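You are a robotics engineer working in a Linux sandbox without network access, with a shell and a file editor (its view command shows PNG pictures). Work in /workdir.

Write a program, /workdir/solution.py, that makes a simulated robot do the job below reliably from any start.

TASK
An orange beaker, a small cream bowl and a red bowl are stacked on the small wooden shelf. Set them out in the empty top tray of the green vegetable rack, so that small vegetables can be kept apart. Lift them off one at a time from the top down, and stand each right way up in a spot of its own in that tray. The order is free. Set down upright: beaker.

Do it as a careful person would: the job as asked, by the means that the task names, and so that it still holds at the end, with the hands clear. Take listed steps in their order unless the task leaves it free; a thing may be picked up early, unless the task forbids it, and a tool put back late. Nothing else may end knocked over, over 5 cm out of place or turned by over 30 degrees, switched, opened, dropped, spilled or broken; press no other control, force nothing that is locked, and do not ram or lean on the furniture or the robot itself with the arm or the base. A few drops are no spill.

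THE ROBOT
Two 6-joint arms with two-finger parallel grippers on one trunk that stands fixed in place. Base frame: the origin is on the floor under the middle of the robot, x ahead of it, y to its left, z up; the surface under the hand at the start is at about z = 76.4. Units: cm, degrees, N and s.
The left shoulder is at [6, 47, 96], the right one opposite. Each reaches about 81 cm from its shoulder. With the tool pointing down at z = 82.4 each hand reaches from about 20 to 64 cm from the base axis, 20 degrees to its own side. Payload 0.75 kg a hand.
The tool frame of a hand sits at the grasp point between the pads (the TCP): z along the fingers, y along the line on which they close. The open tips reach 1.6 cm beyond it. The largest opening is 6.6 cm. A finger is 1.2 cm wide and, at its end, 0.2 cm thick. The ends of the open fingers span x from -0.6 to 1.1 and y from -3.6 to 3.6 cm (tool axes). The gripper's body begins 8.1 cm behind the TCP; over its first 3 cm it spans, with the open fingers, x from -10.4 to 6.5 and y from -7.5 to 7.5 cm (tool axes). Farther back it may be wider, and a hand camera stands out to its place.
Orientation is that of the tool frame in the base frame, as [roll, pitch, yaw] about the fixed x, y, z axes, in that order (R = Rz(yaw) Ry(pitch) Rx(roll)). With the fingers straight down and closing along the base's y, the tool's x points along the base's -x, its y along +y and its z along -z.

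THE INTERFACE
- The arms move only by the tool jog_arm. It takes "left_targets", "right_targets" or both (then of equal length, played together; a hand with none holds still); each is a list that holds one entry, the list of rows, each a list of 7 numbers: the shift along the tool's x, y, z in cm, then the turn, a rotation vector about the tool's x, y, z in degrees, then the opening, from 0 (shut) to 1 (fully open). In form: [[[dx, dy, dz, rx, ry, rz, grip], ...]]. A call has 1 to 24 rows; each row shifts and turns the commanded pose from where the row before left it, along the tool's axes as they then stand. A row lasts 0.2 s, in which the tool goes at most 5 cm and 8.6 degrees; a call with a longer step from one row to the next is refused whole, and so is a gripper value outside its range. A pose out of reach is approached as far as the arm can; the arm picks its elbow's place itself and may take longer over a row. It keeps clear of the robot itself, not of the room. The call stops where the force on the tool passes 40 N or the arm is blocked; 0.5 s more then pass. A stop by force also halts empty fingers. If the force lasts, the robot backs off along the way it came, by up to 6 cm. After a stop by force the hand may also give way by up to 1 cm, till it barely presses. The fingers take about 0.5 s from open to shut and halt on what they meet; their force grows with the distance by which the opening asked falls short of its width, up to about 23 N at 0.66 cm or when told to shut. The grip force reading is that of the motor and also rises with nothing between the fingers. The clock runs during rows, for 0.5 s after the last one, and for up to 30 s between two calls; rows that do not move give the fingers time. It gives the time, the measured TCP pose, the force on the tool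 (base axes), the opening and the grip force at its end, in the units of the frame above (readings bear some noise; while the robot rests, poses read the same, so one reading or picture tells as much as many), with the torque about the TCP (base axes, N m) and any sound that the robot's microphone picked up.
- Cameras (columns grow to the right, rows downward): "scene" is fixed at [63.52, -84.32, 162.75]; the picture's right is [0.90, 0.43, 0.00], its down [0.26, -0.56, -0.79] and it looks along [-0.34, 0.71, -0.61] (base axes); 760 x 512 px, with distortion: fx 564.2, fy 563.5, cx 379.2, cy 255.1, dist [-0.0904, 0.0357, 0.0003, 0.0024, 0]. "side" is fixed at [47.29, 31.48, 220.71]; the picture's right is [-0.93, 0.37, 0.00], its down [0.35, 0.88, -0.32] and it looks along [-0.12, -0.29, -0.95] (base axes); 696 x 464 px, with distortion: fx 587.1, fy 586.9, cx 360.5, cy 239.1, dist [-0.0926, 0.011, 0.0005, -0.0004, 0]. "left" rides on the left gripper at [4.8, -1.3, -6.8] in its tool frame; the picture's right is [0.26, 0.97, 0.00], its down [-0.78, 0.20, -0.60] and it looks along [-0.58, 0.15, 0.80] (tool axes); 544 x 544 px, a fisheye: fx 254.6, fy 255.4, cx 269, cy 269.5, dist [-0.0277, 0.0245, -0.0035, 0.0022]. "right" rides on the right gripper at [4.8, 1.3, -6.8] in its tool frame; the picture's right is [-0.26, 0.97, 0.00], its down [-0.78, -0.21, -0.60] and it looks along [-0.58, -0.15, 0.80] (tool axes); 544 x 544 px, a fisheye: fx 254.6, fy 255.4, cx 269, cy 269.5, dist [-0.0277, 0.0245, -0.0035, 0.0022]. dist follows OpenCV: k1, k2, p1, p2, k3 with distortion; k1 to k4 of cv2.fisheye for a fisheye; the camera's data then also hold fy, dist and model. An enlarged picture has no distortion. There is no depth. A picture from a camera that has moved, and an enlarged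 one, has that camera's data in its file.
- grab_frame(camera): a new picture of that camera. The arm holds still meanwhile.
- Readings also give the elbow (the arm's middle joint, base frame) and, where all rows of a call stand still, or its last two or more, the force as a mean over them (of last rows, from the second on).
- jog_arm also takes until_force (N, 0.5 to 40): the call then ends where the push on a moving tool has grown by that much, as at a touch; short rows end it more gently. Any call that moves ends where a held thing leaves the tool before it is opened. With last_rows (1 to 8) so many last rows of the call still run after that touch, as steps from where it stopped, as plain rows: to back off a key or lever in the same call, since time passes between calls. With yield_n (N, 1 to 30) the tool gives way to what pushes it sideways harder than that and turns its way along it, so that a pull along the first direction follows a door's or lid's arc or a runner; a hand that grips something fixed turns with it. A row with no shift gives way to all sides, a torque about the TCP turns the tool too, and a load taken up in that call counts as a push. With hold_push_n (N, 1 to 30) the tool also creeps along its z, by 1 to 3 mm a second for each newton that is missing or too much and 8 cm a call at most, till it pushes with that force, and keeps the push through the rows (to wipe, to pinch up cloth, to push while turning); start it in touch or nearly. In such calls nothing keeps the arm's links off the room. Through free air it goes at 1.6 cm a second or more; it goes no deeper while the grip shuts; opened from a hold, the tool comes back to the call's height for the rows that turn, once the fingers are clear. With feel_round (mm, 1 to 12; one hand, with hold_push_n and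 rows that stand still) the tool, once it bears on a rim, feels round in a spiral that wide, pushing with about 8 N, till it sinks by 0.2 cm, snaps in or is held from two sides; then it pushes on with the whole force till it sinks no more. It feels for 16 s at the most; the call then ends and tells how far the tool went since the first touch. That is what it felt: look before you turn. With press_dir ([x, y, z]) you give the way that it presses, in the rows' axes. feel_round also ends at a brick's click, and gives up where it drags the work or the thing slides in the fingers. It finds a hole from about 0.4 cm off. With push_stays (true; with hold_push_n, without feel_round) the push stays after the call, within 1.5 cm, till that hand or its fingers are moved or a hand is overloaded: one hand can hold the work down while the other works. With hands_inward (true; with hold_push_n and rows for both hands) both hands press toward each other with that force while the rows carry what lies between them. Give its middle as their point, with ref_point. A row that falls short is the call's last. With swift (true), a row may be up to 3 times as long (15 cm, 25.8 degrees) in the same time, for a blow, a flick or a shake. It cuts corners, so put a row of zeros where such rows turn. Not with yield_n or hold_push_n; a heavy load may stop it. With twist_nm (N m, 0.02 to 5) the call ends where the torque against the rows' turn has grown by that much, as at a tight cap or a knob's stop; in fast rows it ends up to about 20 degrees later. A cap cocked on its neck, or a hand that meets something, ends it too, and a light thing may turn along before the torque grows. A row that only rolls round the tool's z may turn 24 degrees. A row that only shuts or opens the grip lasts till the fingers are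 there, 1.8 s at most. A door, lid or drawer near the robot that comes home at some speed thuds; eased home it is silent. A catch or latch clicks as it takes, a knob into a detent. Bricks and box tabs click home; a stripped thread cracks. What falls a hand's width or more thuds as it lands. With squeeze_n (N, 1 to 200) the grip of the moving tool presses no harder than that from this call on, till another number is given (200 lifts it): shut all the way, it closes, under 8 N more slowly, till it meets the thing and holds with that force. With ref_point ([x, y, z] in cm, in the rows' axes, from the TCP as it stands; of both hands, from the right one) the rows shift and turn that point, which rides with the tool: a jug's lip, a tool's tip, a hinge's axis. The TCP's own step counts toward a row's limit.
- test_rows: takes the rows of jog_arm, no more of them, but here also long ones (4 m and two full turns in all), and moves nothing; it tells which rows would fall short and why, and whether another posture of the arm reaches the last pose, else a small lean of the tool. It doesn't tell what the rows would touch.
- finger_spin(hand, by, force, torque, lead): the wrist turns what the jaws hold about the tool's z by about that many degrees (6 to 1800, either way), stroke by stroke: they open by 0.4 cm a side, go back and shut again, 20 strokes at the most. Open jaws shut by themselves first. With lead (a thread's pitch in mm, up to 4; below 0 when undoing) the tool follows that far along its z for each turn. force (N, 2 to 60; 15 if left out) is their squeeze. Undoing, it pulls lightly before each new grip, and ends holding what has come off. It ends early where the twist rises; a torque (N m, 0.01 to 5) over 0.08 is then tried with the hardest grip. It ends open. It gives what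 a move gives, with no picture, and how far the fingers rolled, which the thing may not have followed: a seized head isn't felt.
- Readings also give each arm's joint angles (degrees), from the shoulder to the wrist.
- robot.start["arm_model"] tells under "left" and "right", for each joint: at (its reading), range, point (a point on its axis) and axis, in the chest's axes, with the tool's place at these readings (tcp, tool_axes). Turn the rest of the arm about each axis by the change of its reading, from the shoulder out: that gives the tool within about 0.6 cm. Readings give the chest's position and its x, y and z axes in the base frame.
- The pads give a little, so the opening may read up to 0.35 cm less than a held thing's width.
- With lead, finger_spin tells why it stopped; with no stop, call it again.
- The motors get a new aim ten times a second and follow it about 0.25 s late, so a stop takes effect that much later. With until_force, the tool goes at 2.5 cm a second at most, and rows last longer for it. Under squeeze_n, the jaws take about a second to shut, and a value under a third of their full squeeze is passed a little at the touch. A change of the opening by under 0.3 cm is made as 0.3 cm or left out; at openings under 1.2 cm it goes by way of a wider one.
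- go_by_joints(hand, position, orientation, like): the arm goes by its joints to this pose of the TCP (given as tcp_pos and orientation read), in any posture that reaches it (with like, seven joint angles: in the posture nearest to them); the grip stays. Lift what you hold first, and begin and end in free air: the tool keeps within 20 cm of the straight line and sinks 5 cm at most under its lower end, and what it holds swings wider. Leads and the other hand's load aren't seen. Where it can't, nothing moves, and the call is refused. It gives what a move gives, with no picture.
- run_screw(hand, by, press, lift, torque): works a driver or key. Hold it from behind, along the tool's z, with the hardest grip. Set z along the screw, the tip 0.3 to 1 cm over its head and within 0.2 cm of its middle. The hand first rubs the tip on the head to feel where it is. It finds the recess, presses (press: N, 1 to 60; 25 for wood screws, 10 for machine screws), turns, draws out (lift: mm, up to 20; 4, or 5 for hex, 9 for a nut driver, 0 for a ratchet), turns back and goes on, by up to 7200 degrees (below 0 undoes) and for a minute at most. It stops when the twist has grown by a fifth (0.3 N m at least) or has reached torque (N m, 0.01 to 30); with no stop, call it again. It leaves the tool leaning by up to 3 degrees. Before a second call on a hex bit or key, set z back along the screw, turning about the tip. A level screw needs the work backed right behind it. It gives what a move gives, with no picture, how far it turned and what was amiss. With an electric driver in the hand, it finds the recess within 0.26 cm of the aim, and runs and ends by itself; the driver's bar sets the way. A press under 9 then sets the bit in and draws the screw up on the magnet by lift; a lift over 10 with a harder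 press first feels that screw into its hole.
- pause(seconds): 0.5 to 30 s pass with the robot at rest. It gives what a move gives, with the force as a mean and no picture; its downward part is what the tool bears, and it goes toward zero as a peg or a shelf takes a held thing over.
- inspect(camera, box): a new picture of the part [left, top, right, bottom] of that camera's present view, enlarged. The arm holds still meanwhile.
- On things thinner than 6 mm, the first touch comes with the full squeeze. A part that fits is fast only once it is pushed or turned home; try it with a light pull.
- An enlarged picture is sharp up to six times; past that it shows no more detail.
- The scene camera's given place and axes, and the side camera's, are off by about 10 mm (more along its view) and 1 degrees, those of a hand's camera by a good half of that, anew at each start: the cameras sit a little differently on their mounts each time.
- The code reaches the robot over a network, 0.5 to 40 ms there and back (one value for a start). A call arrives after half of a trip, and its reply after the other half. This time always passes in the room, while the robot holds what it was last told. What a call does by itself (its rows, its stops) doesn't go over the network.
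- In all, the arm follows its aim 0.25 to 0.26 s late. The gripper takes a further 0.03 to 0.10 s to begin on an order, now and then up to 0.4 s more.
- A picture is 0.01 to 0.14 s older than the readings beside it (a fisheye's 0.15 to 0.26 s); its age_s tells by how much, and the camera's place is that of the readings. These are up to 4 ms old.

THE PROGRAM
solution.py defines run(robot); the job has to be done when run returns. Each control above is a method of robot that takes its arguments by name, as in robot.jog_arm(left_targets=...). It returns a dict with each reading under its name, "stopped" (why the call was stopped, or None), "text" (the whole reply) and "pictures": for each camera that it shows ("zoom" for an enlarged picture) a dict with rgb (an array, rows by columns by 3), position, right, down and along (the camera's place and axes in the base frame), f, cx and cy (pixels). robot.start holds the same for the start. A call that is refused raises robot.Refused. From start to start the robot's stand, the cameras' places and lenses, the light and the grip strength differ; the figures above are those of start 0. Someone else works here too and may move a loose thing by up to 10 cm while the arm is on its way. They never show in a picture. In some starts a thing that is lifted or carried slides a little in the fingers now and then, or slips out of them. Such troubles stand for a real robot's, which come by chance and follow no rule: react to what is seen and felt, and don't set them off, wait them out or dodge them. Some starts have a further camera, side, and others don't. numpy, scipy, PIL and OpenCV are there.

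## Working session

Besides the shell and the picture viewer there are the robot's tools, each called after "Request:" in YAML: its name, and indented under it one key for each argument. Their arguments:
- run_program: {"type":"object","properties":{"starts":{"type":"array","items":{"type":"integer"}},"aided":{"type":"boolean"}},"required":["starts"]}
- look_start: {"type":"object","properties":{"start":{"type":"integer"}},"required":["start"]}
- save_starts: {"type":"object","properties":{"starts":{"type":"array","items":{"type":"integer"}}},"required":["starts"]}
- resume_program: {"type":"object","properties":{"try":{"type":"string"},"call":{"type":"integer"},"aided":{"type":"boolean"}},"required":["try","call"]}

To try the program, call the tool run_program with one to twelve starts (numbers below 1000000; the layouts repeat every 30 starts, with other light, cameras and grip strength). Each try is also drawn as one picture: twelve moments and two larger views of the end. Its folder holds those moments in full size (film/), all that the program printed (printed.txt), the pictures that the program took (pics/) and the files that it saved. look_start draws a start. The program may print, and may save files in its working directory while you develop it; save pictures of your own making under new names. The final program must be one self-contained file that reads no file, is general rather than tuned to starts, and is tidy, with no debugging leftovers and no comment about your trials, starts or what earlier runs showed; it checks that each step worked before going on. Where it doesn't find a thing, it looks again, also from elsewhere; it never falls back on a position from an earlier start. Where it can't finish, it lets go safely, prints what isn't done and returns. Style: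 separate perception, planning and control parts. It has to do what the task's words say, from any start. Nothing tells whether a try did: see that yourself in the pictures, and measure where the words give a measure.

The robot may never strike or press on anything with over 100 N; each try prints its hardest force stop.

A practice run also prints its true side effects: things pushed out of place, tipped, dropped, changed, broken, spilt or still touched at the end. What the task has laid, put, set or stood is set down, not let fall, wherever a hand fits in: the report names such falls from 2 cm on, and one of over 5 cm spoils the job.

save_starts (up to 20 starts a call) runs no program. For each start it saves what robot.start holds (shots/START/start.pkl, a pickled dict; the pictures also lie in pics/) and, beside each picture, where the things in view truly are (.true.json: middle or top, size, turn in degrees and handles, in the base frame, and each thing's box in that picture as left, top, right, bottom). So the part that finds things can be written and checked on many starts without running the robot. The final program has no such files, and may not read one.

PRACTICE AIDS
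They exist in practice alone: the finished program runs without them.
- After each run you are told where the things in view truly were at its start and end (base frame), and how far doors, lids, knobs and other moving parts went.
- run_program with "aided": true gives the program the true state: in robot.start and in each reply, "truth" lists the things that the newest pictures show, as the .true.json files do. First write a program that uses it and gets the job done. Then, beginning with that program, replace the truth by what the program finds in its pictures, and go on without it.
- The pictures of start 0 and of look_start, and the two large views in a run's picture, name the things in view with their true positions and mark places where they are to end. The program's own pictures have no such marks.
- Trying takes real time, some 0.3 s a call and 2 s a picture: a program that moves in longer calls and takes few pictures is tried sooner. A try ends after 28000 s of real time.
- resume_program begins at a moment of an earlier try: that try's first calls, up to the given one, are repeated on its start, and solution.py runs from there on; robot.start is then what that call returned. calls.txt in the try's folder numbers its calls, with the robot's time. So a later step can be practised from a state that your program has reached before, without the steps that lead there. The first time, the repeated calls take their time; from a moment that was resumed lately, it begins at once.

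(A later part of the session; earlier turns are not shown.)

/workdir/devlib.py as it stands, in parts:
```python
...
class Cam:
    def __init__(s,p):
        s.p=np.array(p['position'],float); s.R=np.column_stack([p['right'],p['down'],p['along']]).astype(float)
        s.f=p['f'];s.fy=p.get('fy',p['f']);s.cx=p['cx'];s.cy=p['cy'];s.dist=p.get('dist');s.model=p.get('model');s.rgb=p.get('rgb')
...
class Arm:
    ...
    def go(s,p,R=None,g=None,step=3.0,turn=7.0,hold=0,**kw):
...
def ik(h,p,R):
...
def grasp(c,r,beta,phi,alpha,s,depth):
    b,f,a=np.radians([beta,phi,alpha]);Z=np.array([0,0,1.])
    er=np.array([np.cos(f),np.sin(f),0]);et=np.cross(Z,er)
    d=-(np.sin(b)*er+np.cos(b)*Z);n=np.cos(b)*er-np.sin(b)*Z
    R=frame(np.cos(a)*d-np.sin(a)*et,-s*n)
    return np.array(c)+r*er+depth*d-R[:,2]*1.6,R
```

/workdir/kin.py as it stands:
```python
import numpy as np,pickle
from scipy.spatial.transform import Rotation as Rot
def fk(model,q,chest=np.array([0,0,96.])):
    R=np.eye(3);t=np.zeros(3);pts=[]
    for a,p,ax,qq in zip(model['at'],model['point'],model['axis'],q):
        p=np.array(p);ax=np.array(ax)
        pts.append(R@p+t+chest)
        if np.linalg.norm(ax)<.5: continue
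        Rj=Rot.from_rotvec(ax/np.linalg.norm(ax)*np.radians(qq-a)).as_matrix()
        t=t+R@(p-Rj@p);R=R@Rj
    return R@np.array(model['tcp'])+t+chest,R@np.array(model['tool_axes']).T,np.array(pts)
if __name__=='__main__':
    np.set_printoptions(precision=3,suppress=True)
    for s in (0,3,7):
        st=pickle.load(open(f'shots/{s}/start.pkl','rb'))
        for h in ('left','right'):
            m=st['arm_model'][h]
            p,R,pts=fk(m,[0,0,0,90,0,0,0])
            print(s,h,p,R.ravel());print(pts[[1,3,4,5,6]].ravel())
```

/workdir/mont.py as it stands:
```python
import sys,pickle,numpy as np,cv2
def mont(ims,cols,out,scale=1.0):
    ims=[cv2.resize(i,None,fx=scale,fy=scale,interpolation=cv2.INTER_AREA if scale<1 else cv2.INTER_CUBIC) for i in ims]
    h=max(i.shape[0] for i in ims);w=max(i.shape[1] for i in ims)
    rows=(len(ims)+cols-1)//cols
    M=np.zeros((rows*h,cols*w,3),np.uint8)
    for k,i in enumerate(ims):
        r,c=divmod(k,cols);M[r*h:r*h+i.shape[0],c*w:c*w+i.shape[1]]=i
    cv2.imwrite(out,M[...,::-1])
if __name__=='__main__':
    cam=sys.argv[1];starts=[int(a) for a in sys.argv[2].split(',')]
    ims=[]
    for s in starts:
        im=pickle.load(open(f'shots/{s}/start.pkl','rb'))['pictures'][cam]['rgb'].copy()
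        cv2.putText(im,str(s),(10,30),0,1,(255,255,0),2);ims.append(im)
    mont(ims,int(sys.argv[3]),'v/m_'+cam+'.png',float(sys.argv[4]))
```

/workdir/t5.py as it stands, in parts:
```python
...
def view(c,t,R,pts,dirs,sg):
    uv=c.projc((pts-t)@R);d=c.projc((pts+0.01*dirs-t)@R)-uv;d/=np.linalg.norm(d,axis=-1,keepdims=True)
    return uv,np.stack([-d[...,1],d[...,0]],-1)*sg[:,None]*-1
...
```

View /workdir/v/a.png

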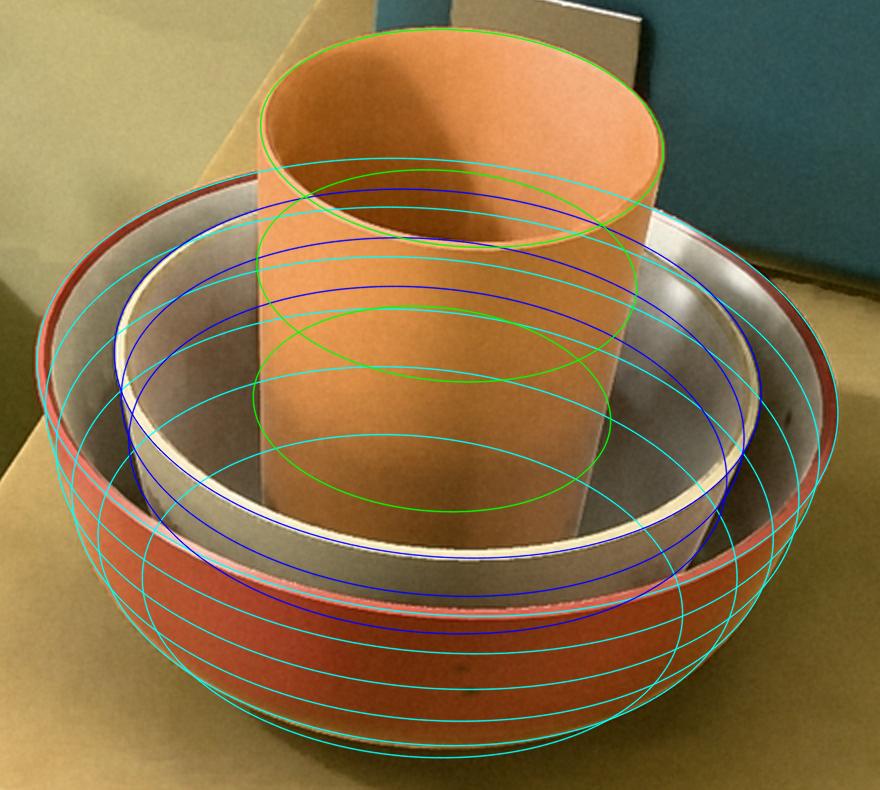

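```bash
cd /workdir; mkdir -p src; cat > src/00_head.py <<'E'
"""Unstack a beaker and two bowls from a shelf and stand them apart in the top tray of a rack.

Lengths are in cm and positions in the robot's base frame unless a name says otherwise.
"""
from dataclasses import dataclass, replace

import cv2
import numpy as np
from scipy.spatial.transform import Rotation

UP = np.array([0.0, 0.0, 1.0])
HANDS = ("left", "right")


# ======================================================================================
# What is known beforehand: the make of the things and of the hand
# ======================================================================================

@dataclass(frozen=True)
class Ware:
    """A round, open vessel. Colour features are weights on the logarithms of R, G and B."""
    name: str
    radius: float        # to the middle of the rim's band
    half_band: float     # half the width of that band
    height: float
    foot_radius: float
    flare: float         # degrees between the wall under the rim and the axis
    bite: float          # how far under the rim the fingertips hold it
    inner_edge: tuple    # the feature that rises from the inside to the rim
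    outer_edge: tuple    # the feature that rises from the outside to the rim


BEAKER = Ware("beaker", 3.52, 0.08, 10.0, 2.85, 4.0, 2.0, (1, 0, 0), (1.5, -1, 0))
CREAM = Ware("cream bowl", 5.83, 0.11, 5.6, 3.2, 12.0, 1.8, (1, 0.5, -0.7), (1, 0, 0))
RED = Ware("red bowl", 7.25, 0.11, 6.1, 4.0, 12.0, 2.0, (1, -1, 0), (1, -1, 0))
TOP_DOWN = (BEAKER, CREAM, RED)

TRAY_HALF = np.array([27.2, 14.2])   # half the length and width of the walls' top
TRAY_WALL = 6.6                      # height of the walls over the tray's floor
TRAY_POST = 11.0                     # height of the corner posts over it
WORK_HEIGHT = 76.4                   # rough height of the surface in front of the robot

FULL_GAP = 6.6
TIP_Z = 1.63                         # the fingertips, in the tool's axes
TIP_X = (-0.05, 0.92)
TIP_THICKNESS = 0.23
EDGE_SLOPES = (-0.36, 0.20)          # widening of a finger along x, per cm back from its tip
PAD_SLOPE, BACK_SLOPE = 0.10, 0.44   # the same for its inner and outer face, along y


# ======================================================================================
# Geometry
# ======================================================================================

def unit(v):
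    v = np.asarray(v, float)
    return v / np.linalg.norm(v, axis=-1, keepdims=True)


def ramp(x, low, high):
    """0 up to low, 1 from high on, linear between."""
    return np.clip((x - low) / (high - low), 0.0, 1.0)


def turn(vector):
    """Matrix of a rotation vector in radians."""
    return Rotation.from_rotvec(vector).as_matrix()


def turn_vector(matrix):
    return Rotation.from_matrix(matrix).as_rotvec()


def turn_between(a, b):
    """The least rotation that takes direction a to direction b."""
    axis = np.cross(a, b)
    size = np.linalg.norm(axis)
    return np.eye(3) if size < 1e-9 else turn(axis / size * np.arctan2(size, a @ b))


def angle_between(a, b):
    return float(np.degrees(np.arccos(np.clip(unit(a) @ unit(b), -1.0, 1.0))))


def heading(degrees):
    return np.array([np.cos(np.radians(degrees)), np.sin(np.radians(degrees)), 0.0])


def bearing(v):
    return float(np.degrees(np.arctan2(v[1], v[0])))


def flat(v):
    return np.array([v[0], v[1], 0.0])


def spokes(normal, count):
    """Unit vectors all round a normal; (..., 3) gives (..., count, 3)."""
    normal = np.asarray(normal, float)
    helper = np.where(np.abs(normal[..., 1:2]) < 0.9, [0.0, 1.0, 0.0], [0.0, 0.0, 1.0])
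    u = unit(np.cross(helper, normal))
    v = np.cross(normal, u)
    angles = np.linspace(0, 2 * np.pi, count, endpoint=False)[:, None]
    return np.cos(angles) * u[..., None, :] + np.sin(angles) * v[..., None, :]


@dataclass(frozen=True)
class Pose:
    pos: np.ndarray
    rot: np.ndarray

    def apply(self, points):
        return np.asarray(points, float) @ self.rot.T + self.pos

    def local(self, points):
        return (np.asarray(points, float) - self.pos) @ self.rot

    def __matmul__(self, other):
        return Pose(self.apply(other.pos), self.rot @ other.rot)

    def inverse(self):
        return Pose(-self.rot.T @ self.pos, self.rot.T)

    def shifted(self, by):
        return Pose(self.pos + by, self.rot)

    def turned(self, matrix, about=None):
        """Turned in the base's axes about a point (its own origin if none is given)."""
        about = self.pos if about is None else about
        return Pose(about + matrix @ (self.pos - about), matrix @ self.rot)

    def toward(self, other, part):
        swing = turn_vector(self.rot.T @ other.rot)
        return Pose(self.pos + part * (other.pos - self.pos), self.rot @ turn(part * swing))

    def distance(self, other):
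        """(cm, degrees) to another pose."""
        return (float(np.linalg.norm(other.pos - self.pos)),
                float(np.degrees(np.linalg.norm(turn_vector(self.rot.T @ other.rot)))))


def axes_from(z, y):
    z = unit(z)
    y = unit(y - z * (y @ z))
    return np.column_stack([np.cross(y, z), y, z])


@dataclass(frozen=True)
class Rim:
    """A ware's pose: the middle of its rim and its axis, which points out of the opening."""
    ware: Ware
    centre: np.ndarray
    axis: np.ndarray
    support: float = 0.0    # share of the rim in sight that shows a rim
    extent: float = 0.0     # share of the whole rim that does

    @property
    def tilt(self):
        return angle_between(self.axis, UP)

    @property
    def foot(self):
        return self.centre - self.ware.height * self.axis

    def moved(self, pose):
        return replace(self, centre=pose.apply(self.centre), axis=pose.rot @ self.axis)


@dataclass(frozen=True)
class Tray:
    """The tray's pose: origin in the middle of its floor, x along its length, z up."""
    pose: Pose

    @property
    def floor(self):
        return float(self.pose.pos[2])

    def margin(self, point):
        """How far a point lies inside the walls, seen from above."""
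        return np.min(TRAY_HALF - np.abs(self.pose.local(point)[..., :2]), axis=-1)

E
cat > src/10_perception.py <<'E'

# ======================================================================================
# Perception
# ======================================================================================

class View:
    """A picture with its camera: projection, rays and colours."""

    def __init__(self, picture):
        self.rgb = picture["rgb"]
        self.log = cv2.GaussianBlur(np.log(self.rgb.astype(np.float32) + 15), (0, 0), 0.6)
        axes = np.column_stack([picture[key] for key in ("right", "down", "along")])
        self.pose = Pose(np.array(picture["position"], float), Rotation.from_matrix(axes).as_matrix())
        self.focal = np.array([picture["f"], picture.get("fy", picture["f"])], float)
        self.middle = np.array([picture["cx"], picture["cy"]], float)
        self.model = picture.get("model")
        self.dist = picture.get("dist")
        self.clear = np.zeros(self.rgb.shape[:2], np.uint8)
        self.clear[2:-2, 2:-2] = 1
        if self.model == "fisheye":
            rows, columns = np.indices(self.clear.shape)
            reach = np.hypot(columns - self.middle[0], rows - self.middle[1])
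            self.clear[reach > 1.08 * self.focal[0]] = 0

    def _bend(self, r2):
        if self.model == "fisheye":
            k = self.dist
            return 1 + r2 * (k[0] + r2 * (k[1] + r2 * (k[2] + r2 * k[3])))
        if self.model == "radial":
            r2 = np.minimum(r2, 1.0)
            return 1 + r2 * (self.dist[0] + r2 * (self.dist[1] + r2 * self.dist[4]))
        return np.ones_like(r2)

    def project(self, points, pose=None):
        local = (pose or self.pose).local(points)
        xy, z = local[..., :2], local[..., 2:]
        if self.model == "fisheye":
            off = np.linalg.norm(xy, axis=-1, keepdims=True) + 1e-9
            xy = xy * np.minimum(np.arctan2(off, z), 1.7) / off
        else:
            xy = xy / np.maximum(z, 1e-3)
        return xy * self._bend(np.sum(xy ** 2, axis=-1, keepdims=True)) * self.focal + self.middle

    def rays(self, pixels):
        bent = (np.asarray(pixels, float) - self.middle) / self.focal
        xy = bent
        for _ in range(6):
            xy = bent / self._bend(np.sum(xy ** 2, axis=-1, keepdims=True))
        off = np.linalg.norm(xy, axis=-1, keepdims=True) + 1e-9
        angle = off if self.model == "fisheye" else np.arctan(off)
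        return np.concatenate([xy / off * np.sin(angle), np.cos(angle)], axis=-1) @ self.pose.rot.T

    def colours(self, pixels):
        """Logarithms of R, G and B at any array of pixel positions."""
        listed = np.clip(pixels, -10, 1e4).reshape(-1, 2).astype(np.float32)
        padded = np.concatenate([listed, np.zeros((-len(listed) % 512, 2), np.float32)])
        values = cv2.remap(self.log, padded.reshape(-1, 512, 2), None, cv2.INTER_LINEAR,
                           borderMode=cv2.BORDER_REPLICATE)
        return values.reshape(-1, 3)[:len(listed)].reshape(*pixels.shape[:-1], 3)

    def shows(self, pixels):
        """Whether pixel positions lie in the picture and are not hidden."""
        rows, columns = self.clear.shape
        u = np.clip(np.rint(pixels[..., 0]), 0, columns - 1).astype(int)
        v = np.clip(np.rint(pixels[..., 1]), 0, rows - 1).astype(int)
        return self.clear[v, u] > 0

    def hide(self, points):
        """Marks what lies behind the convex hull of some points as hidden."""
        points = points[self.pose.local(points)[:, 2] > 0.1]
        if len(points) >= 3:
            hull = cv2.convexHull(np.clip(self.project(points), -2e4, 2e4).astype(np.int32))
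            cv2.fillConvexPoly(self.clear, hull, 0)
            cv2.polylines(self.clear, [hull], True, 0, 5)


def red_over_green(colours):
    return colours[..., 0] - colours[..., 1]


def green_over_blue(colours):
    return colours[..., 1] - colours[..., 2]


def rim_coloured(ware, colours):
    """From 0 to 1: how well colours suit a ware's rim."""
    a, b = red_over_green(colours), green_over_blue(colours)
    if ware is BEAKER:
        return ramp(a, 0.25, 0.4) * ramp(b, 0.2, 0.35)
    if ware is CREAM:
        return ramp(a, -0.25, -0.12) * (1 - ramp(a, 0.22, 0.35)) * (1 - ramp(b, 0.5, 0.7))
    return ramp(a, 0.2, 0.45) * ramp(a - b, 0.0, 0.2)


def greenness(colours):
    return ramp(-red_over_green(colours), 0.2, 0.4) * ramp(green_over_blue(colours), 0.0, 0.12)


def across(pixels, beside):
    """Unit normals of a line in the picture, given points on it and points a little further along it."""
    along = unit(beside - pixels + 1e-9)
    return np.stack([along[..., 1], -along[..., 0]], axis=-1)


def best_offsets(pixels, normals, reach, evidence):
    """Slides points along their normals to where evidence(points, normals) is highest."""
    offsets = np.linspace(-reach, reach, int(min(8 * reach, 60)) + 1)
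    scores = evidence(pixels[:, None] + offsets[:, None] * normals[:, None], normals[:, None])
    best = (scores - 1e-3 * np.abs(offsets)).argmax(axis=1)
    return pixels + offsets[best, None] * normals, scores.max(axis=1)


def fit_edges(predict, start, spread, found, normals, weights, scale):
    """Robust Gauss-Newton fit of parameters (prior: 0 +- spread) to edge points in a picture."""
    x = np.array(start, float)
    for _ in range(4):
        pixels = predict(x)
        errors = np.sum((pixels - found) * normals, axis=1)
        slopes = np.stack([np.sum((predict(x + 1e-4 * step) - pixels) * normals, axis=1) / 1e-4
                           for step in np.eye(len(x))], axis=1)
        w = weights / (1 + (errors / scale) ** 2)
        x -= np.linalg.solve(slopes.T @ (slopes * w[:, None]) + np.diag(spread ** -2.0),
                             slopes.T @ (errors * w) + x / spread ** 2)
    return x, np.sum((predict(x) - found) * normals, axis=1)


# ---- The hand camera's place on its mount, from the outline of the fingers -------------

def finger_point(side, gap, back, edge, outer):
    """A point on one of a finger's long edges, so far back from its tip (tool axes)."""
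    y = TIP_THICKNESS + BACK_SLOPE * back if outer else PAD_SLOPE * back
    return np.array([TIP_X[edge] + EDGE_SLOPES[edge] * back, side * (gap / 2 + y), TIP_Z - back])


def finger_hull(side, gap):
    wedge = [finger_point(side, gap, back, edge, outer)
             for back in np.linspace(0, 5.5, 12) for edge in (0, 1) for outer in (False, True)]
    return np.array(wedge)


def finger_root(side, gap):
    return np.array([[x, side * (gap / 2 + y), z] for x in np.linspace(-2.6, 3.0, 5)
                     for y in (0.55, 1.6, 2.7) for z in (-3.7, -5.0, -7.5)])


def finger_outline(gap):
    """Points on the fingers' outline as the hand camera sees it, with the way that it runs."""
    points, ways = [], []
    for side in (-1, 1):
        lines = [((0, 1, True), (3.0, 1, True), 14), ((0, 0, False), (0, 1, False), 4),
                 ((4.5, 0, False), (0, 0, False), 14)]
        for first, last, count in lines:
            a, b = finger_point(side, gap, *first), finger_point(side, gap, *last)
            points += [a + part * (b - a) for part in np.arange(1, count + 1) / (count + 1)]
            ways += [side * unit(b - a)] * count
    return np.array(points), np.array(ways)


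def fit_camera_mount(view, nominal, gap):
    """The camera's pose in the tool's axes, and the share of the fingers' outline that agrees with it."""
    points, ways = finger_outline(gap)

    def mount(x):
        return Pose(nominal.pos + x[:3], turn(x[3:]) @ nominal.rot)

    def brightening(pixels, normals, step):
        return (view.colours(pixels + step * normals).max(axis=-1)
                - view.colours(pixels - step * normals).max(axis=-1))

    def normals_for(pose):
        return across(view.project(points, pose), view.project(points + 0.01 * ways, pose))

    steps = np.arange(-2.1, 2.11, 0.15)
    shifts = np.stack(np.meshgrid(steps, steps[5:-5], steps), axis=-1).reshape(-1, 1, 3)
    contrast = brightening(view.project(points[::2] - shifts, nominal), normals_for(nominal)[::2], 3.5)
    x = np.r_[shifts[np.clip(contrast, -0.3, 0.6).mean(axis=1).argmax(), 0], 0, 0, 0]
    spread = np.r_[np.full(3, 0.8), np.radians(np.full(3, 0.4))]
    for reach in (6, 3, 2):
        normals = normals_for(mount(x))
        found, strength = best_offsets(
            view.project(points, mount(x)), normals, reach,
            lambda p, n: np.exp(view.colours(p + 0.7 * n)).max(axis=-1) - np.exp(view.colours(p - 0.7 * n)).max(axis=-1))
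        x, errors = fit_edges(lambda x: view.project(points, mount(x)), x, spread, found, normals,
                              ramp(strength, 3, 10), reach / 3)
    return mount(x), float(np.mean((np.abs(errors) < 1) & (strength > 4)))


# ---- Rims ---------------------------------------------------------------------------------

def rim_evidence(view, ware, pixels, normals, half, step=0.9):
    """How much the picture looks like the ware's rim at some pixels; normals point outward."""
    def rise(at, toward, feature):
        change = view.colours(pixels + (at + toward * step) * normals) - view.colours(pixels + (at - toward * step) * normals)
        return np.tanh(change @ np.array(feature, np.float32) / 0.5)

    edges = rise(-half, 1, ware.inner_edge) + rise(half, -1, ware.outer_edge)
    return rim_coloured(ware, view.colours(pixels)) * edges


def rim_in_picture(view, ware, centre, axis, count):
    """Pixels round a rim, their outward normals and the band's half width there."""
    ring = spokes(axis, count)
    pixels = view.project(centre[..., None, :] + ware.radius * ring)
    normals = across(np.roll(pixels, 1, axis=-2), np.roll(pixels, -1, axis=-2))
    outer = view.project(centre[..., None, :] + (ware.radius + ware.half_band) * ring)
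    half = np.sum((outer - pixels) * normals, axis=-1, keepdims=True)
    return pixels, normals * np.where(half < 0, -1, 1), np.maximum(np.abs(half), 0.8)


def refine_rim(view, guess, axis_spread=8.0, reaches=(6, 3, 2), axis_prior=None):
    """Fits a rim to the picture from a guess. axis_spread (degrees) ties its axis to axis_prior."""
    ware, count = guess.ware, 120
    prior = guess.axis if axis_prior is None else axis_prior
    tilts, level_ring = spokes(prior, 4)[:2], spokes(prior, count)
    spread = np.r_[np.full(3, 10.0), np.full(2, np.radians(axis_spread))]

    def predict(x):
        return view.project(guess.centre + x[:3] + ware.radius * level_ring @ turn(x[3:] @ tilts).T)

    x = np.r_[0, 0, 0, tilts @ turn_vector(turn_between(prior, guess.axis))]
    for reach in reaches:
        ring = level_ring @ turn(x[3:] @ tilts).T
        pixels = predict(x)
        normals = across(np.roll(pixels, 1, axis=0), np.roll(pixels, -1, axis=0))
        outer = view.project(guess.centre + x[:3] + (ware.radius + ware.half_band) * ring)
        half = np.sum((outer - pixels) * normals, axis=1, keepdims=True)
        normals, half = normals * np.where(half < 0, -1, 1), np.maximum(np.abs(half), 0.8)[:, None]
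        found, strength = best_offsets(pixels, normals, reach, lambda p, n: rim_evidence(view, ware, p, n, half))
        in_sight = view.shows(pixels)
        x, errors = fit_edges(predict, x, spread, found, normals,
                              in_sight * ramp(strength, 0.12, 0.45), max(reach / 3, 0.7))
    agrees = in_sight & (np.abs(errors) < np.maximum(1.0, 0.5 * half.ravel())) & (strength > 0.2)
    return Rim(ware, guess.centre + x[:3], turn(x[3:] @ tilts) @ prior,
               float(agrees.sum() / max(in_sight.sum(), 1)), float(agrees.mean()))


def rim_pixels(view, ware):
    """Pixels that could lie on the ware's rim, with the outward direction at each."""
    pixels, outward = [], []
    for feature, sign in ((ware.inner_edge, 1), (ware.outer_edge, -1)):
        image = view.log @ np.array(feature, np.float32)
        dx, dy = cv2.Sobel(image, cv2.CV_32F, 1, 0), cv2.Sobel(image, cv2.CV_32F, 0, 1)
        edges = cv2.Canny((dx * 200).astype(np.int16), (dy * 200).astype(np.int16), 90, 180, L2gradient=True)
        v, u = np.nonzero((edges > 0) & (view.clear > 0))
        rising = unit(np.stack([dx[v, u], dy[v, u]], axis=1) + 1e-9)
        pixels.append(np.stack([u, v], axis=1) + rising)
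        outward.append(sign * rising)
    pixels, outward = np.concatenate(pixels), np.concatenate(outward)
    if len(pixels) == 0:
        return pixels, outward
    keep = rim_evidence(view, ware, pixels, outward, 1.0) > 0.25
    return pixels[keep], outward[keep]


def propose_rims(view, ware, pixels, outward, axis, plausible, rng, trials=60000):
    """Middles of rims with a given axis that run through three of the pixels, the way they face."""
    u, v = spokes(axis, 4)[:2]
    side = np.sign(np.mean(view.rays(pixels) @ axis))

    def on_plane(points):
        rays = view.rays(points)
        depth = np.maximum(side * (rays @ axis), 0.05)
        return (rays @ u + 1j * (rays @ v)) / depth

    points = on_plane(pixels)
    facing = on_plane(pixels + outward) - points
    along = on_plane(pixels + outward[:, ::-1] * [1, -1]) - points
    normal = 1j * along / np.abs(along)
    normal *= np.sign((normal.conj() * facing).real)

    def fits(index, middle):
        spoke = points[index] - middle
        return (normal[index].conj() * spoke).real > 0.95 * np.abs(spoke)

    i, j = rng.integers(len(points), size=(2, trials))
    chord = points[j] - points[i]
    spread = normal[j] - normal[i]
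    keep = (np.abs(spread) > 0.5) & ((chord.conj() * spread).real > 0.97 * np.abs(chord) * np.abs(spread))
    i, j = np.repeat(i[keep], 40), np.repeat(j[keep], 40)
    k = rng.integers(len(points), size=len(i))
    a, b = points[j] - points[i], points[k] - points[i]
    area = (a.conj() * b).imag
    keep = np.abs(area) > 0.2 * np.abs(a) * np.abs(b)
    i, j, k, a, b, area = i[keep], j[keep], k[keep], a[keep], b[keep], area[keep]
    middle = points[i] + (np.abs(a) ** 2 * b - np.abs(b) ** 2 * a) / (2j * area)
    keep = fits(i, middle) & fits(j, middle) & fits(k, middle)
    middle, size = middle[keep], np.abs(points[i] - middle)[keep]
    ways = middle.real[:, None] * u + middle.imag[:, None] * v + side * axis
    centres = view.pose.pos + ways * (ware.radius / size)[:, None]
    return centres[plausible(centres)][:1500]


def find_rim(view, ware, axes, plausible, axis_spread=8.0):
    """The best rim of a ware with its axis near one of those given and a plausible middle, or None."""
    pixels, outward = rim_pixels(view, ware)
    if len(pixels) < 30:
        return None
    rng = np.random.default_rng(0)
    proposals = []
    for axis in axes:
        centres = propose_rims(view, ware, pixels, outward, axis, plausible, rng)
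        if len(centres):
            ring, normals, half = rim_in_picture(view, ware, centres, axis, 40)
            scores = (rim_evidence(view, ware, ring, normals, half, 1.3) * view.shows(ring)).clip(0, 0.8).mean(axis=1)
            proposals += [(scores[n], Rim(ware, centres[n], axis)) for n in np.argsort(-scores)[:150]]
    tried, fitted = [], []
    for _, guess in sorted(proposals, key=lambda entry: -entry[0]):
        if len(tried) < 6 and all(np.linalg.norm(guess.centre - other) > 1.0 for other in tried):
            tried.append(guess.centre)
            fitted.append(refine_rim(view, guess, axis_spread, (8, 5, 3, 2)))
    fitted = [rim for rim in fitted if plausible(rim.centre[None])[0]]
    return max(fitted, key=lambda rim: rim.extent * rim.support, default=None)

E
cat > build.sh <<'E'
cat src/*.py > ${1:-sol.py}
E
sh build.sh; cat > t10.py <<'E'
import pickle,time,numpy as np
from sol import *
from mont import mont
np.set_printoptions(precision=2,suppress=True,linewidth=160)
def pose(r,h): return Pose(np.array(r[h+'_tcp_pos']),Rotation.from_euler('xyz',r[h+'_orientation'],degrees=True).as_matrix())
Q=[];R=[]
for s in range(40):
    st=pickle.load(open(f'shots/{s}/start.pkl','rb'))
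    for h in HANDS:
        v=View(st['pictures'][h]);T=pose(st,h);nom=T.inverse()@v.pose
        t=time.time();m,q=fit_camera_mount(v,nom,st[h+'_finger_gap']);Q.append(q)
        if q<.8: print(s,h,q,m.pos-nom.pos,time.time()-t)
        if h=='left':
            v.pose=T@m
            for sd in(-1,1): v.hide(T.apply(finger_hull(sd,6.6)));v.hide(T.apply(finger_root(sd,6.6)))
            import json
            y0=[t for t in json.load(open(f'shots/{s}/pics/000_left.true.json'))['things'] if t['name']=='beaker'][0]['centre'][1]
            line=f'{s}'
            for w,z in zip(TOP_DOWN,(97.9,92.8,92.6)):
                t=time.time()
                r=find_rim(v,w,[UP],lambda c:(abs(c[:,2]-z)<6)&(abs(c[:,0]-40)<22)&(abs(c[:,1])<60))
                line+=' | None' if r is None else f' | {r.centre-[39,y0,z]} {r.tilt:.0f} s{r.support:.2f} e{r.extent:.2f}'
            print(line,'%.2f'%(time.time()-t))
E
python3 t10.py
```

```text
0 left 0.765625 [ 0.65 -0.19  0.18] 0.2976875305175781
0 | [-0.88 -0.41 -0.41] 5 s1.00 e1.00 | [-1.35 -0.62  1.29] 15 s0.59 e0.59 | [-1.2  -0.55 -0.31] 3 s0.45 e0.45 0.21
1 | [ 0.42 -0.85  0.29] 1 s1.00 e0.63 | [-0.66 -1.61  3.52] 15 s0.73 e0.49 | [ 0.43 -1.12  0.44] 3 s0.61 e0.47 0.17
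2 | [-0.17 -0.77 -0.51] 4 s0.94 e0.85 | [-0.56 -1.1  -0.39] 4 s0.65 e0.58 | [-0.54 -1.08 -0.17] 3 s0.26 e0.23 0.12
3 left 0.765625 [ 0.43 -0.27  0.33] 0.21245074272155762
3 | [-0.96 -1.75 -1.37] 1 s1.00 e0.82 | [-1.62  0.28  0.64] 5 s0.62 e0.62 | [11.48 18.44 -0.55] 0 s0.26 e0.08 0.05
4 | [ 0.87  1.28 -1.95] 3 s0.98 e0.49 | [-0.78  0.17 -0.22] 3 s0.79 e0.62 | [-0.8   0.2  -0.21] 5 s0.35 e0.28 0.18
5 left 0.71875 [ 0.02 -0.51 -0.56] 0.2469789981842041
5 | [-0.74  0.46 -0.98] 5 s0.73 e0.73 | [-1.67 -0.03  1.51] 14 s0.58 e0.58 | None 0.01
6 | [ 9.39 22.32  4.68] 6 s0.61 e0.19 | [ 0.8   1.66 -1.9 ] 4 s0.83 e0.50 | None 0.13
7 | [-1.2  -1.21 -1.05] 7 s1.00 e1.00 | [-1.85 -1.55  0.89] 12 s0.60 e0.60 | [-1.82 -1.41 -0.5 ] 6 s0.33 e0.33 0.17
8 | None | [-1.32 -0.38  1.15] 12 s0.72 e0.57 | [-1.22 -0.24 -0.29] 3 s0.44 e0.37 0.16
9 | [ 0.45 -0.86 -3.8 ] 4 s1.00 e0.43 | [-0.43  1.75 -1.74] 3 s0.83 e0.49 | [ 6.84 19.82  4.78] 5 s0.28 e0.08 0.11
10 | [-0.08 -0.22 -0.21] 3 s0.94 e0.53 | [-0.66 -0.84  1.92] 15 s0.69 e0.52 | None 0.01
11 | [ 0.63  3.25 -0.65] 4 s0.98 e0.46 | [-0.46  2.85  0.68] 4 s0.78 e0.57 | [-0.5   2.89  0.53] 4 s0.49 e0.38 0.16
12 | [ 0.43 -0.04  0.04] 1 s0.89 e0.89 | [ 0.12 -0.2   1.76] 18 s0.69 e0.61 | [ 0.34 -0.07  0.33] 1 s0.53 e0.45 0.13
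13 | [-0.8  -0.23  0.15] 4 s1.00 e0.61 | [-0.8  -0.39 -0.05] 2 s0.76 e0.61 | [-0.83 -0.41 -0.23] 7 s0.37 e0.31 0.18
14 | [ 0.45  1.58 -0.03] 2 s1.00 e0.38 | [-0.06  1.35  0.65] 2 s0.85 e0.62 | [-0.09  1.32  0.84] 2 s0.63 e0.49 0.17
15 | [ 2.39 -7.29 -3.54] 1 s1.00 e0.22 | [-12.19  26.31   3.43] 10 s0.37 e0.37 | [10.87 16.05  1.39] 6 s0.24 e0.07 0.10
16 | None | [-0.24  1.84  0.71] 2 s0.80 e0.57 | None 0.02
17 | [-0.7  -1.21 -0.42] 5 s1.00 e0.65 | [-0.95 -1.73  0.53] 7 s0.65 e0.55 | [-0.79 -1.48 -0.45] 4 s0.51 e0.44 0.14
18 left 0.484375 [ 1.04 -0.1   1.83] 0.23486852645874023
18 | None | [-2.5   2.16 -3.94] 3 s0.67 e0.67 | [10.7  18.3  -3.67] 6 s0.20 e0.14 0.15
19 | [-0.94  0.39 -0.43] 5 s0.97 e0.78 | [-1.83 -0.06  2.2 ] 15 s0.69 e0.53 | [-1.16  0.3  -0.34] 1 s0.34 e0.28 0.13
20 | [ 0.07 -0.71  0.04] 2 s1.00 e0.55 | [-0.03 -0.84  0.07] 1 s0.76 e0.62 | None 0.01
21 | [-0.14  1.57  0.83] 3 s1.00 e0.42 | [-0.17  1.61  1.04] 3 s0.85 e0.57 | [-0.2   1.59  0.83] 2 s0.52 e0.38 0.18
22 | [-0.46  0.55  0.92] 2 s1.00 e0.62 | [-0.14  0.73  0.63] 2 s0.67 e0.53 | [-0.1   0.78  0.35] 3 s0.53 e0.43 0.14
23 | [ 0.5  -0.48 -0.18] 2 s0.69 e0.57 | [-0.51 -1.11  2.74] 16 s0.70 e0.52 | [ 0.05 -0.84  0.78] 0 s0.18 e0.13 0.04
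24 | [ 0.81  1.7  -2.61] 2 s1.00 e0.44 | [-1.21  0.43 -0.06] 2 s0.82 e0.62 | [-1.24  0.4   0.  ] 5 s0.54 e0.42 0.13
25 | [-1.57 -0.51  0.76] 3 s0.96 e0.46 | [-1.01 -0.41 -0.03] 3 s0.81 e0.67 | [-1.53 -0.62  1.2 ] 3 s0.25 e0.21 0.16
26 | [ 0.07 -0.25 -0.47] 3 s1.00 e0.59 | [-0.4  -0.49  0.71] 7 s0.68 e0.51 | [-0.39 -0.44 -0.4 ] 7 s0.53 e0.42 0.16
27 | [-1.71  1.   -0.65] 7 s1.00 e0.70 | [-2.12  0.96  0.21] 5 s0.66 e0.55 | [-2.14  1.11 -0.76] 8 s0.58 e0.50 0.16
28 | [ 0.61 -0.73 -0.45] 4 s0.76 e0.50 | [-0.18 -1.26  1.93] 15 s0.74 e0.56 | [ 0.11 -1.05 -0.04] 4 s0.37 e0.30 0.14
29 | [-0.54 -2.01 -0.27] 5 s0.98 e0.98 | [-0.89 -2.37  1.4 ] 17 s0.62 e0.62 | [-0.76 -2.37  0.05] 4 s0.52 e0.52 0.13
30 left 0.75 [-0.4  -0.3   0.64] 0.1959514617919922
30 | [-4.24  0.69 -5.03] 6 s0.15 e0.15 | [-1.18 -1.43  2.  ] 2 s1.00 e0.28 | None 0.01
31 | [ 0.58 -0.89 -0.09] 3 s0.78 e0.78 | [-0.12 -1.41  2.33] 17 s0.74 e0.63 | [ 0.35 -1.26  0.13] 4 s0.37 e0.31 0.13
32 | [ 0.25 -0.55 -0.99] 4 s0.50 e0.33 | [-0.75 -1.32  1.69] 14 s0.74 e0.58 | None 0.01
33 | [-0.34 -3.39 -1.63] 2 s0.91 e0.36 | [-1.41 -0.46  0.54] 0 s0.67 e0.50 | [17.77 28.6  -1.31] 1 s0.07 e0.07 0.12
34 | None | [-1.63 -0.36  2.45] 15 s0.76 e0.53 | [-1.11  0.05  0.02] 5 s0.34 e0.27 0.12
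35 | [-1.01  0.37 -0.76] 5 s0.83 e0.83 | [-1.52  0.12 -0.48] 3 s0.64 e0.64 | None 0.01
36 | [ 1.34 -0.95 -4.1 ] 4 s1.00 e0.50 | [ 0.42  1.97 -1.8 ] 4 s0.81 e0.56 | [ 9.12 19.5   3.2 ] 7 s0.38 e0.12 0.17
37 | [-1.15 -0.84 -1.04] 8 s0.95 e0.80 | [-2.08 -1.26  1.46] 12 s0.74 e0.57 | [-1.7  -1.03 -0.95] 8 s0.55 e0.45 0.14
38 | [-1.04 -0.08 -0.57] 4 s1.00 e0.96 | [-1.65 -0.39  1.54] 15 s0.60 e0.52 | [-1.37 -0.23 -0.45] 5 s0.39 e0.35 0.11
39 | [0.44 0.35 0.47] 0 s1.00 e1.00 | [0.1  0.18 2.33] 18 s0.63 e0.53 | [0.4  0.36 0.5 ] 1 s0.39 e0.33 0.11
```

```bash
cd /workdir; cat > t11.py <<'E'
import pickle,time,numpy as np,json
from sol import *
from mont import mont
ims=[]
for s in (8,16,34,5,10,20,23,32):
    st=pickle.load(open(f'shots/{s}/start.pkl','rb'));v=View(st['pictures']['left'])
    y0=[t for t in json.load(open(f'shots/{s}/pics/000_left.true.json'))['things'] if t['name']=='beaker'][0]['centre'][1]
    u,w=v.project(np.array([39,y0,94.])).astype(int)
    im=cv2.resize(v.rgb[w-70:w+70,u-70:u+70],None,fx=3,fy=3,interpolation=cv2.INTER_NEAREST)
    ims.append(im)
mont(ims,4,'v/a.png')
E
python3 t11.py
```

```text
(no output)
```

View /workdir/v/a.png

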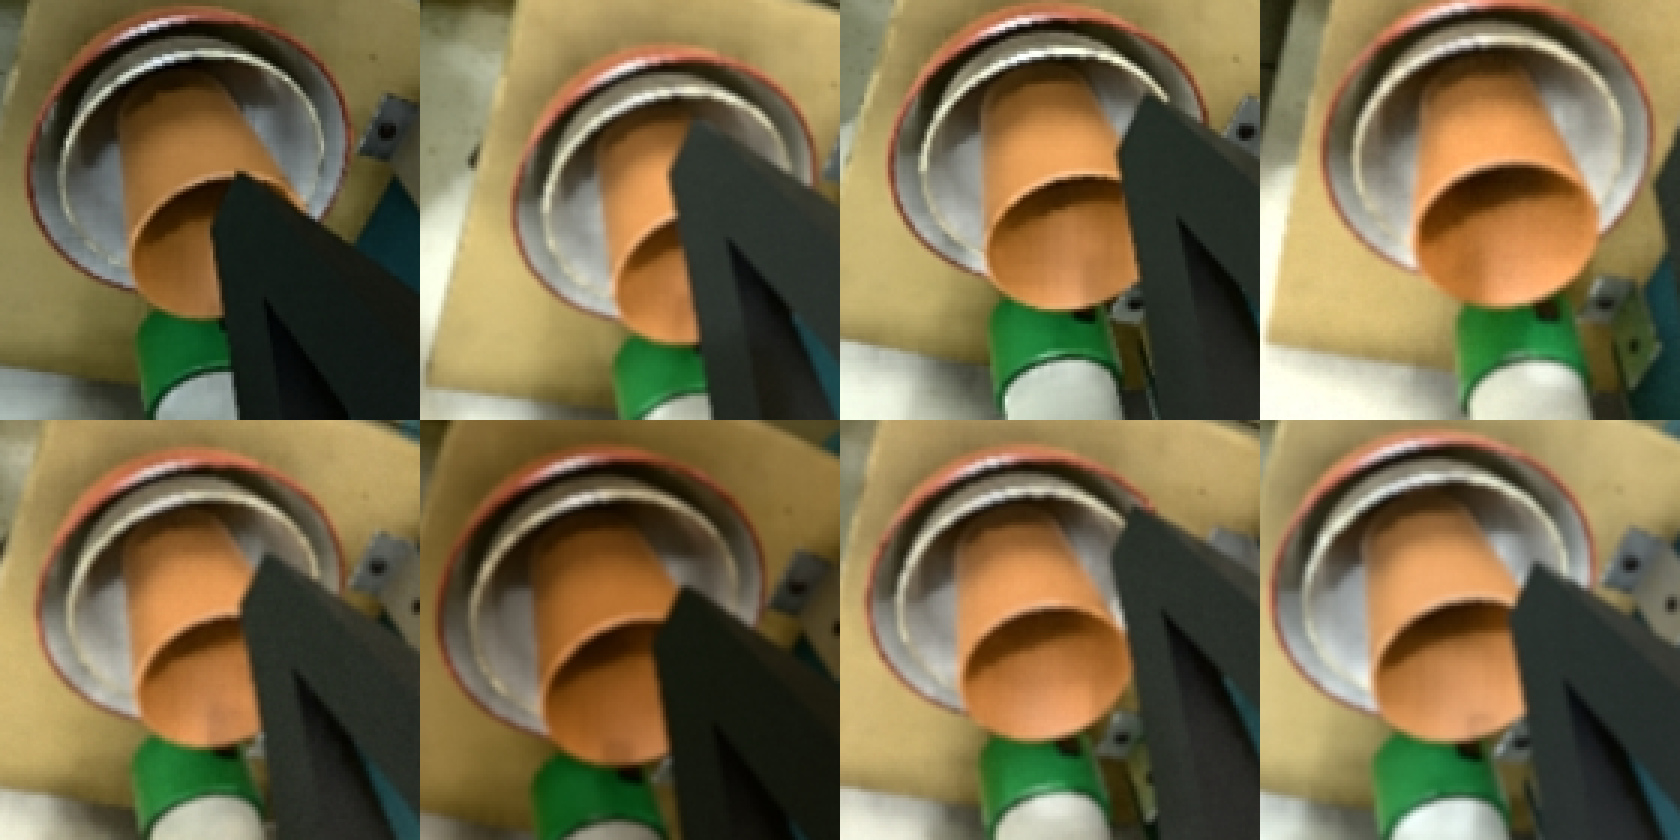

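```bash
cd /workdir; cat > solution.py <<'E'
import sys; sys.path.insert(0,'/workdir')
from devlib import *
from kin import fk
def run(robot):
    log=[];L=Arm(robot,'left',log);Rr=Arm(robot,'right',log)
    y0=[t for t in robot.start['truth'] if t['name']=='beaker'][0]['centre'][1]
    m=robot.start['arm_model']['right']
    Rr.go([36,y0-44,108]);p,R=grasp([42,y0-34,92.8],5.9,12,-90,0,-1,1.5);Rr.go(p,R,g=0.0,hold=2)
    q0=ik('right',p,R);rec=[]
    for a in [0,2,2,1.6,1.2,.8,.4,0,-.4,-.8,-2,-2,-2,-1.6,-1.2,-.8,-.4,0,.4,.8]:
        q=q0+a*np.array([1,1,0,-1,1,1,1]);p,R,_=fk(m,q)
        r=Rr.go(p,R,hold=1);rec.append((q,np.array(r['right_joint angles']),r['right_ft_force'],r['right_torque']))
    # touch the tray floor with closed fingers
    p,R=grasp([42,y0-44,80],0,0,-90,0,-1,0);Rr.go(p+[0,0,10],R);r=Rr.go(p,R,hold=2)
    tr=[(p[2],r['right_tcp_pos'],r['right_ft_force'],None)]
    for k in range(12):
        r=Rr.go(Rr.p-[0,0,.4],hold=1);tr.append((Rr.p[2],r['right_tcp_pos'],r['right_ft_force'],r['stopped']))
    r=Rr.go(p+[0,0,3]);r=Rr.go(p,hold=2)
    r=robot.jog_arm(right_targets=[[[0,0,.4,0,0,0,0]]*14],until_force=4);tr.append(('uf',r['right_tcp_pos'],r['right_ft_force'],r['stopped']));txt=r['text']
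    r=robot.jog_arm(right_targets=[[[0,0,0,0,0,0,0]]*2]);tr.append(('hold',r['right_tcp_pos'],r['right_ft_force'],r['stopped']))
    r=robot.jog_arm(right_targets=[[[0,0,-1,0,0,0,0]]*5]);tr.append(('up5',r['right_tcp_pos'],r['right_ft_force'],r['stopped']))
    pickle.dump((rec,tr,txt),open('out.pkl','wb'))
E
```

```text
(no output)
```

Request:
run_program:
  starts: [4,8]
  aided: true

```text
start 4: the program ran to its end; ended at 45 s after 42 calls; force stops 0; side effects: none; picture: runs/006_start4/film.png
truly, at the start (base frame, cm): beaker middle [39.0, 23.0, 92.9], turned -90.0 degrees; top vegetable tray top [42.0, -21.0, 76.4], turned -90.0 degrees; enamel bowl middle [39.0, 23.0, 90.0], turned -90.0 degrees; enamel bowl middle [39.0, 23.0, 89.5], turned -90.0 degrees; kitchen light switch middle [57.8, 20.0, 130.0], turned to 50.0 degrees (shut 0.0, open 50.0); meter key enter middle [53.6, 32.5, 125.4], slid to -0.0 (shut 0.0, open 0.3); meter key nine middle [53.6, 32.5, 129.1], slid to -0.0 (shut 0.0, open 0.3); meter key zero middle [53.6, 36.0, 125.4], slid to -0.0 (shut 0.0, open 0.3); rechargeable lantern middle [54.5, 30.5, 96.4], turned -90.0 degrees; rechargeable lantern middle [42.0, 46.0, 111.8], turned -90.0 degrees; meter key six middle [53.6, 32.5, 132.8], slid to -0.0 (shut 0.0, open 0.3); meter key three middle [53.6, 32.5, 136.5], slid to -0.0 (shut 0.0, open 0.3); galley light switch middle [57.8, 20.0, 142.0], turned to 50.0 degrees (shut 0.0, open 50.0); meter key two middle [53.6, 36.0, 136.5], slid to -0.0 (shut 0.0, open 0.3)
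truly, at the end (base frame, cm): beaker middle [39.0, 23.0, 92.9], turned -90.0 degrees; top vegetable tray top [42.0, -21.0, 76.4], turned -90.0 degrees; enamel bowl middle [39.0, 23.0, 90.0], turned -90.0 degrees; enamel bowl middle [39.0, 23.0, 89.5], turned -90.0 degrees; kitchen light switch middle [57.8, 20.0, 130.0], turned to 50.0 degrees (shut 0.0, open 50.0); meter key enter middle [53.6, 32.5, 125.4], slid to -0.0 (shut 0.0, open 0.3); meter key nine middle [53.6, 32.5, 129.1], slid to -0.0 (shut 0.0, open 0.3); meter key zero middle [53.6, 36.0, 125.4], slid to -0.0 (shut 0.0, open 0.3); rechargeable lantern middle [54.5, 30.5, 96.4], turned -90.0 degrees; rechargeable lantern middle [42.0, 46.0, 111.8], turned -90.0 degrees; meter key six middle [53.6, 32.5, 132.8], slid to -0.0 (shut 0.0, open 0.3); meter key three middle [53.6, 32.5, 136.5], slid to -0.0 (shut 0.0, open 0.3); galley light switch middle [57.8, 20.0, 142.0], turned to 50.0 degrees (shut 0.0, open 50.0); onion middle [41.6, -32.9, 47.2], turned 99.0 degrees; meter key two middle [53.6, 36.0, 136.5], slid to -0.0 (shut 0.0, open 0.3); onion middle [50.1, -33.0, 47.0], turned 141.0 degrees
truly, parts that move: kitchen light switch turns from 0 (shut) to 50 (open) degrees: 50 at the start, 50 to 50 on the way, 50 at the end; meter key enter slides from 0 (shut) to 3 (open) mm: -0 at the start, -0 to -0 on the way, -0 at the end; meter key nine slides from 0 (shut) to 3 (open) mm: -0 at the start, -0 to -0 on the way, -0 at the end; meter key zero slides from 0 (shut) to 3 (open) mm: -0 at the start, -0 to -0 on the way, -0 at the end; meter key six slides from 0 (shut) to 3 (open) mm: -0 at the start, -0 to -0 on the way, -0 at the end; meter key three slides from 0 (shut) to 3 (open) mm: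 -0 at the start, -0 to -0 on the way, -0 at the end; galley light switch turns from 0 (shut) to 50 (open) degrees: 50 at the start, 50 to 50 on the way, 50 at the end; meter key two slides from 0 (shut) to 3 (open) mm: -0 at the start, -0 to -0 on the way, -0 at the end

start 8: the program ran to its end; ended at 49 s after 42 calls; force stops 0; side effects: none; picture: runs/006_start8/film.png
truly, at the start (base frame, cm): beaker middle [39.0, 18.0, 92.9], turned -90.0 degrees; top vegetable tray top [42.0, -26.0, 76.4], turned -90.0 degrees; enamel bowl middle [39.0, 18.0, 90.0], turned -90.0 degrees; enamel bowl middle [39.0, 18.0, 89.5], turned -90.0 degrees; kitchen light switch middle [57.8, 15.0, 130.0], turned to 50.0 degrees (shut 0.0, open 50.0); meter key enter middle [53.6, 27.5, 125.4], slid to -0.0 (shut 0.0, open 0.3); meter key nine middle [53.6, 27.5, 129.1], slid to -0.0 (shut 0.0, open 0.3); orange lantern button middle [37.6, 41.0, 104.9], slid to -0.0 (shut 0.0, open 0.3); meter key zero middle [53.6, 31.0, 125.4], slid to -0.0 (shut 0.0, open 0.3); rechargeable lantern middle [42.0, 41.0, 111.8], turned -90.0 degrees; green lantern button middle [50.1, 25.5, 89.5], slid to -0.0 (shut 0.0, open 0.3); rechargeable lantern middle [54.5, 25.5, 96.4], turned -90.0 degrees; meter key six middle [53.6, 27.5, 132.8], slid to -0.0 (shut 0.0, open 0.3); meter key eight middle [53.6, 31.0, 129.1], slid to -0.0 (shut 0.0, open 0.3); meter key clear middle [53.6, 34.5, 125.4], slid to -0.0 (shut 0.0, open 0.3); meter key five middle [53.6, 31.0, 132.8], slid to -0.0 (shut 0.0, open 0.3)
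truly, at the end (base frame, cm): beaker middle [39.0, 18.0, 92.9], turned -90.0 degrees; top vegetable tray top [42.0, -26.0, 76.4], turned -90.0 degrees; enamel bowl middle [39.0, 18.0, 90.0], turned -90.0 degrees; enamel bowl middle [39.0, 18.0, 89.5], turned -90.0 degrees; kitchen light switch middle [57.8, 15.0, 130.0], turned to 50.0 degrees (shut 0.0, open 50.0); meter key enter middle [53.6, 27.5, 125.4], slid to -0.0 (shut 0.0, open 0.3); meter key nine middle [53.6, 27.5, 129.1], slid to -0.0 (shut 0.0, open 0.3); orange lantern button middle [37.6, 41.0, 104.9], slid to -0.0 (shut 0.0, open 0.3); onion middle [50.0, -21.3, 47.2], turned -159.0 degrees; onion middle [50.5, -29.9, 46.9], turned -35.0 degrees; rechargeable lantern middle [42.0, 41.0, 111.8], turned -90.0 degrees; meter key zero middle [53.6, 31.0, 125.4], slid to -0.0 (shut 0.0, open 0.3); green lantern button middle [50.1, 25.5, 89.5], slid to -0.0 (shut 0.0, open 0.3); rechargeable lantern middle [54.5, 25.5, 96.4], turned -90.0 degrees; meter key six middle [53.6, 27.5, 132.8], slid to -0.0 (shut 0.0, open 0.3); meter key eight middle [53.6, 31.0, 129.1], slid to -0.0 (shut 0.0, open 0.3)
truly, parts that move: kitchen light switch turns from 0 (shut) to 50 (open) degrees: 50 at the start, 50 to 50 on the way, 50 at the end; meter key enter slides from 0 (shut) to 3 (open) mm: -0 at the start, -0 to -0 on the way, -0 at the end; meter key nine slides from 0 (shut) to 3 (open) mm: -0 at the start, -0 to -0 on the way, -0 at the end; orange lantern button slides from 0 (shut) to 3 (open) mm: -0 at the start, -0 to -0 on the way, -0 at the end; meter key zero slides from 0 (shut) to 3 (open) mm: -0 at the start, -0 to -0 on the way, -0 at the end; green lantern button slides from 0 (shut) to 3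 (open) mm: -0 at the start, -0 to -0 on the way, -0 at the end; meter key six slides from 0 (shut) to 3 (open) mm: -0 at the start, -0 to -0 on the way, -0 at the end; meter key eight slides from 0 (shut) to 3 (open) mm: -0 at the start, -0 to -0 on the way, -0 at the end
```

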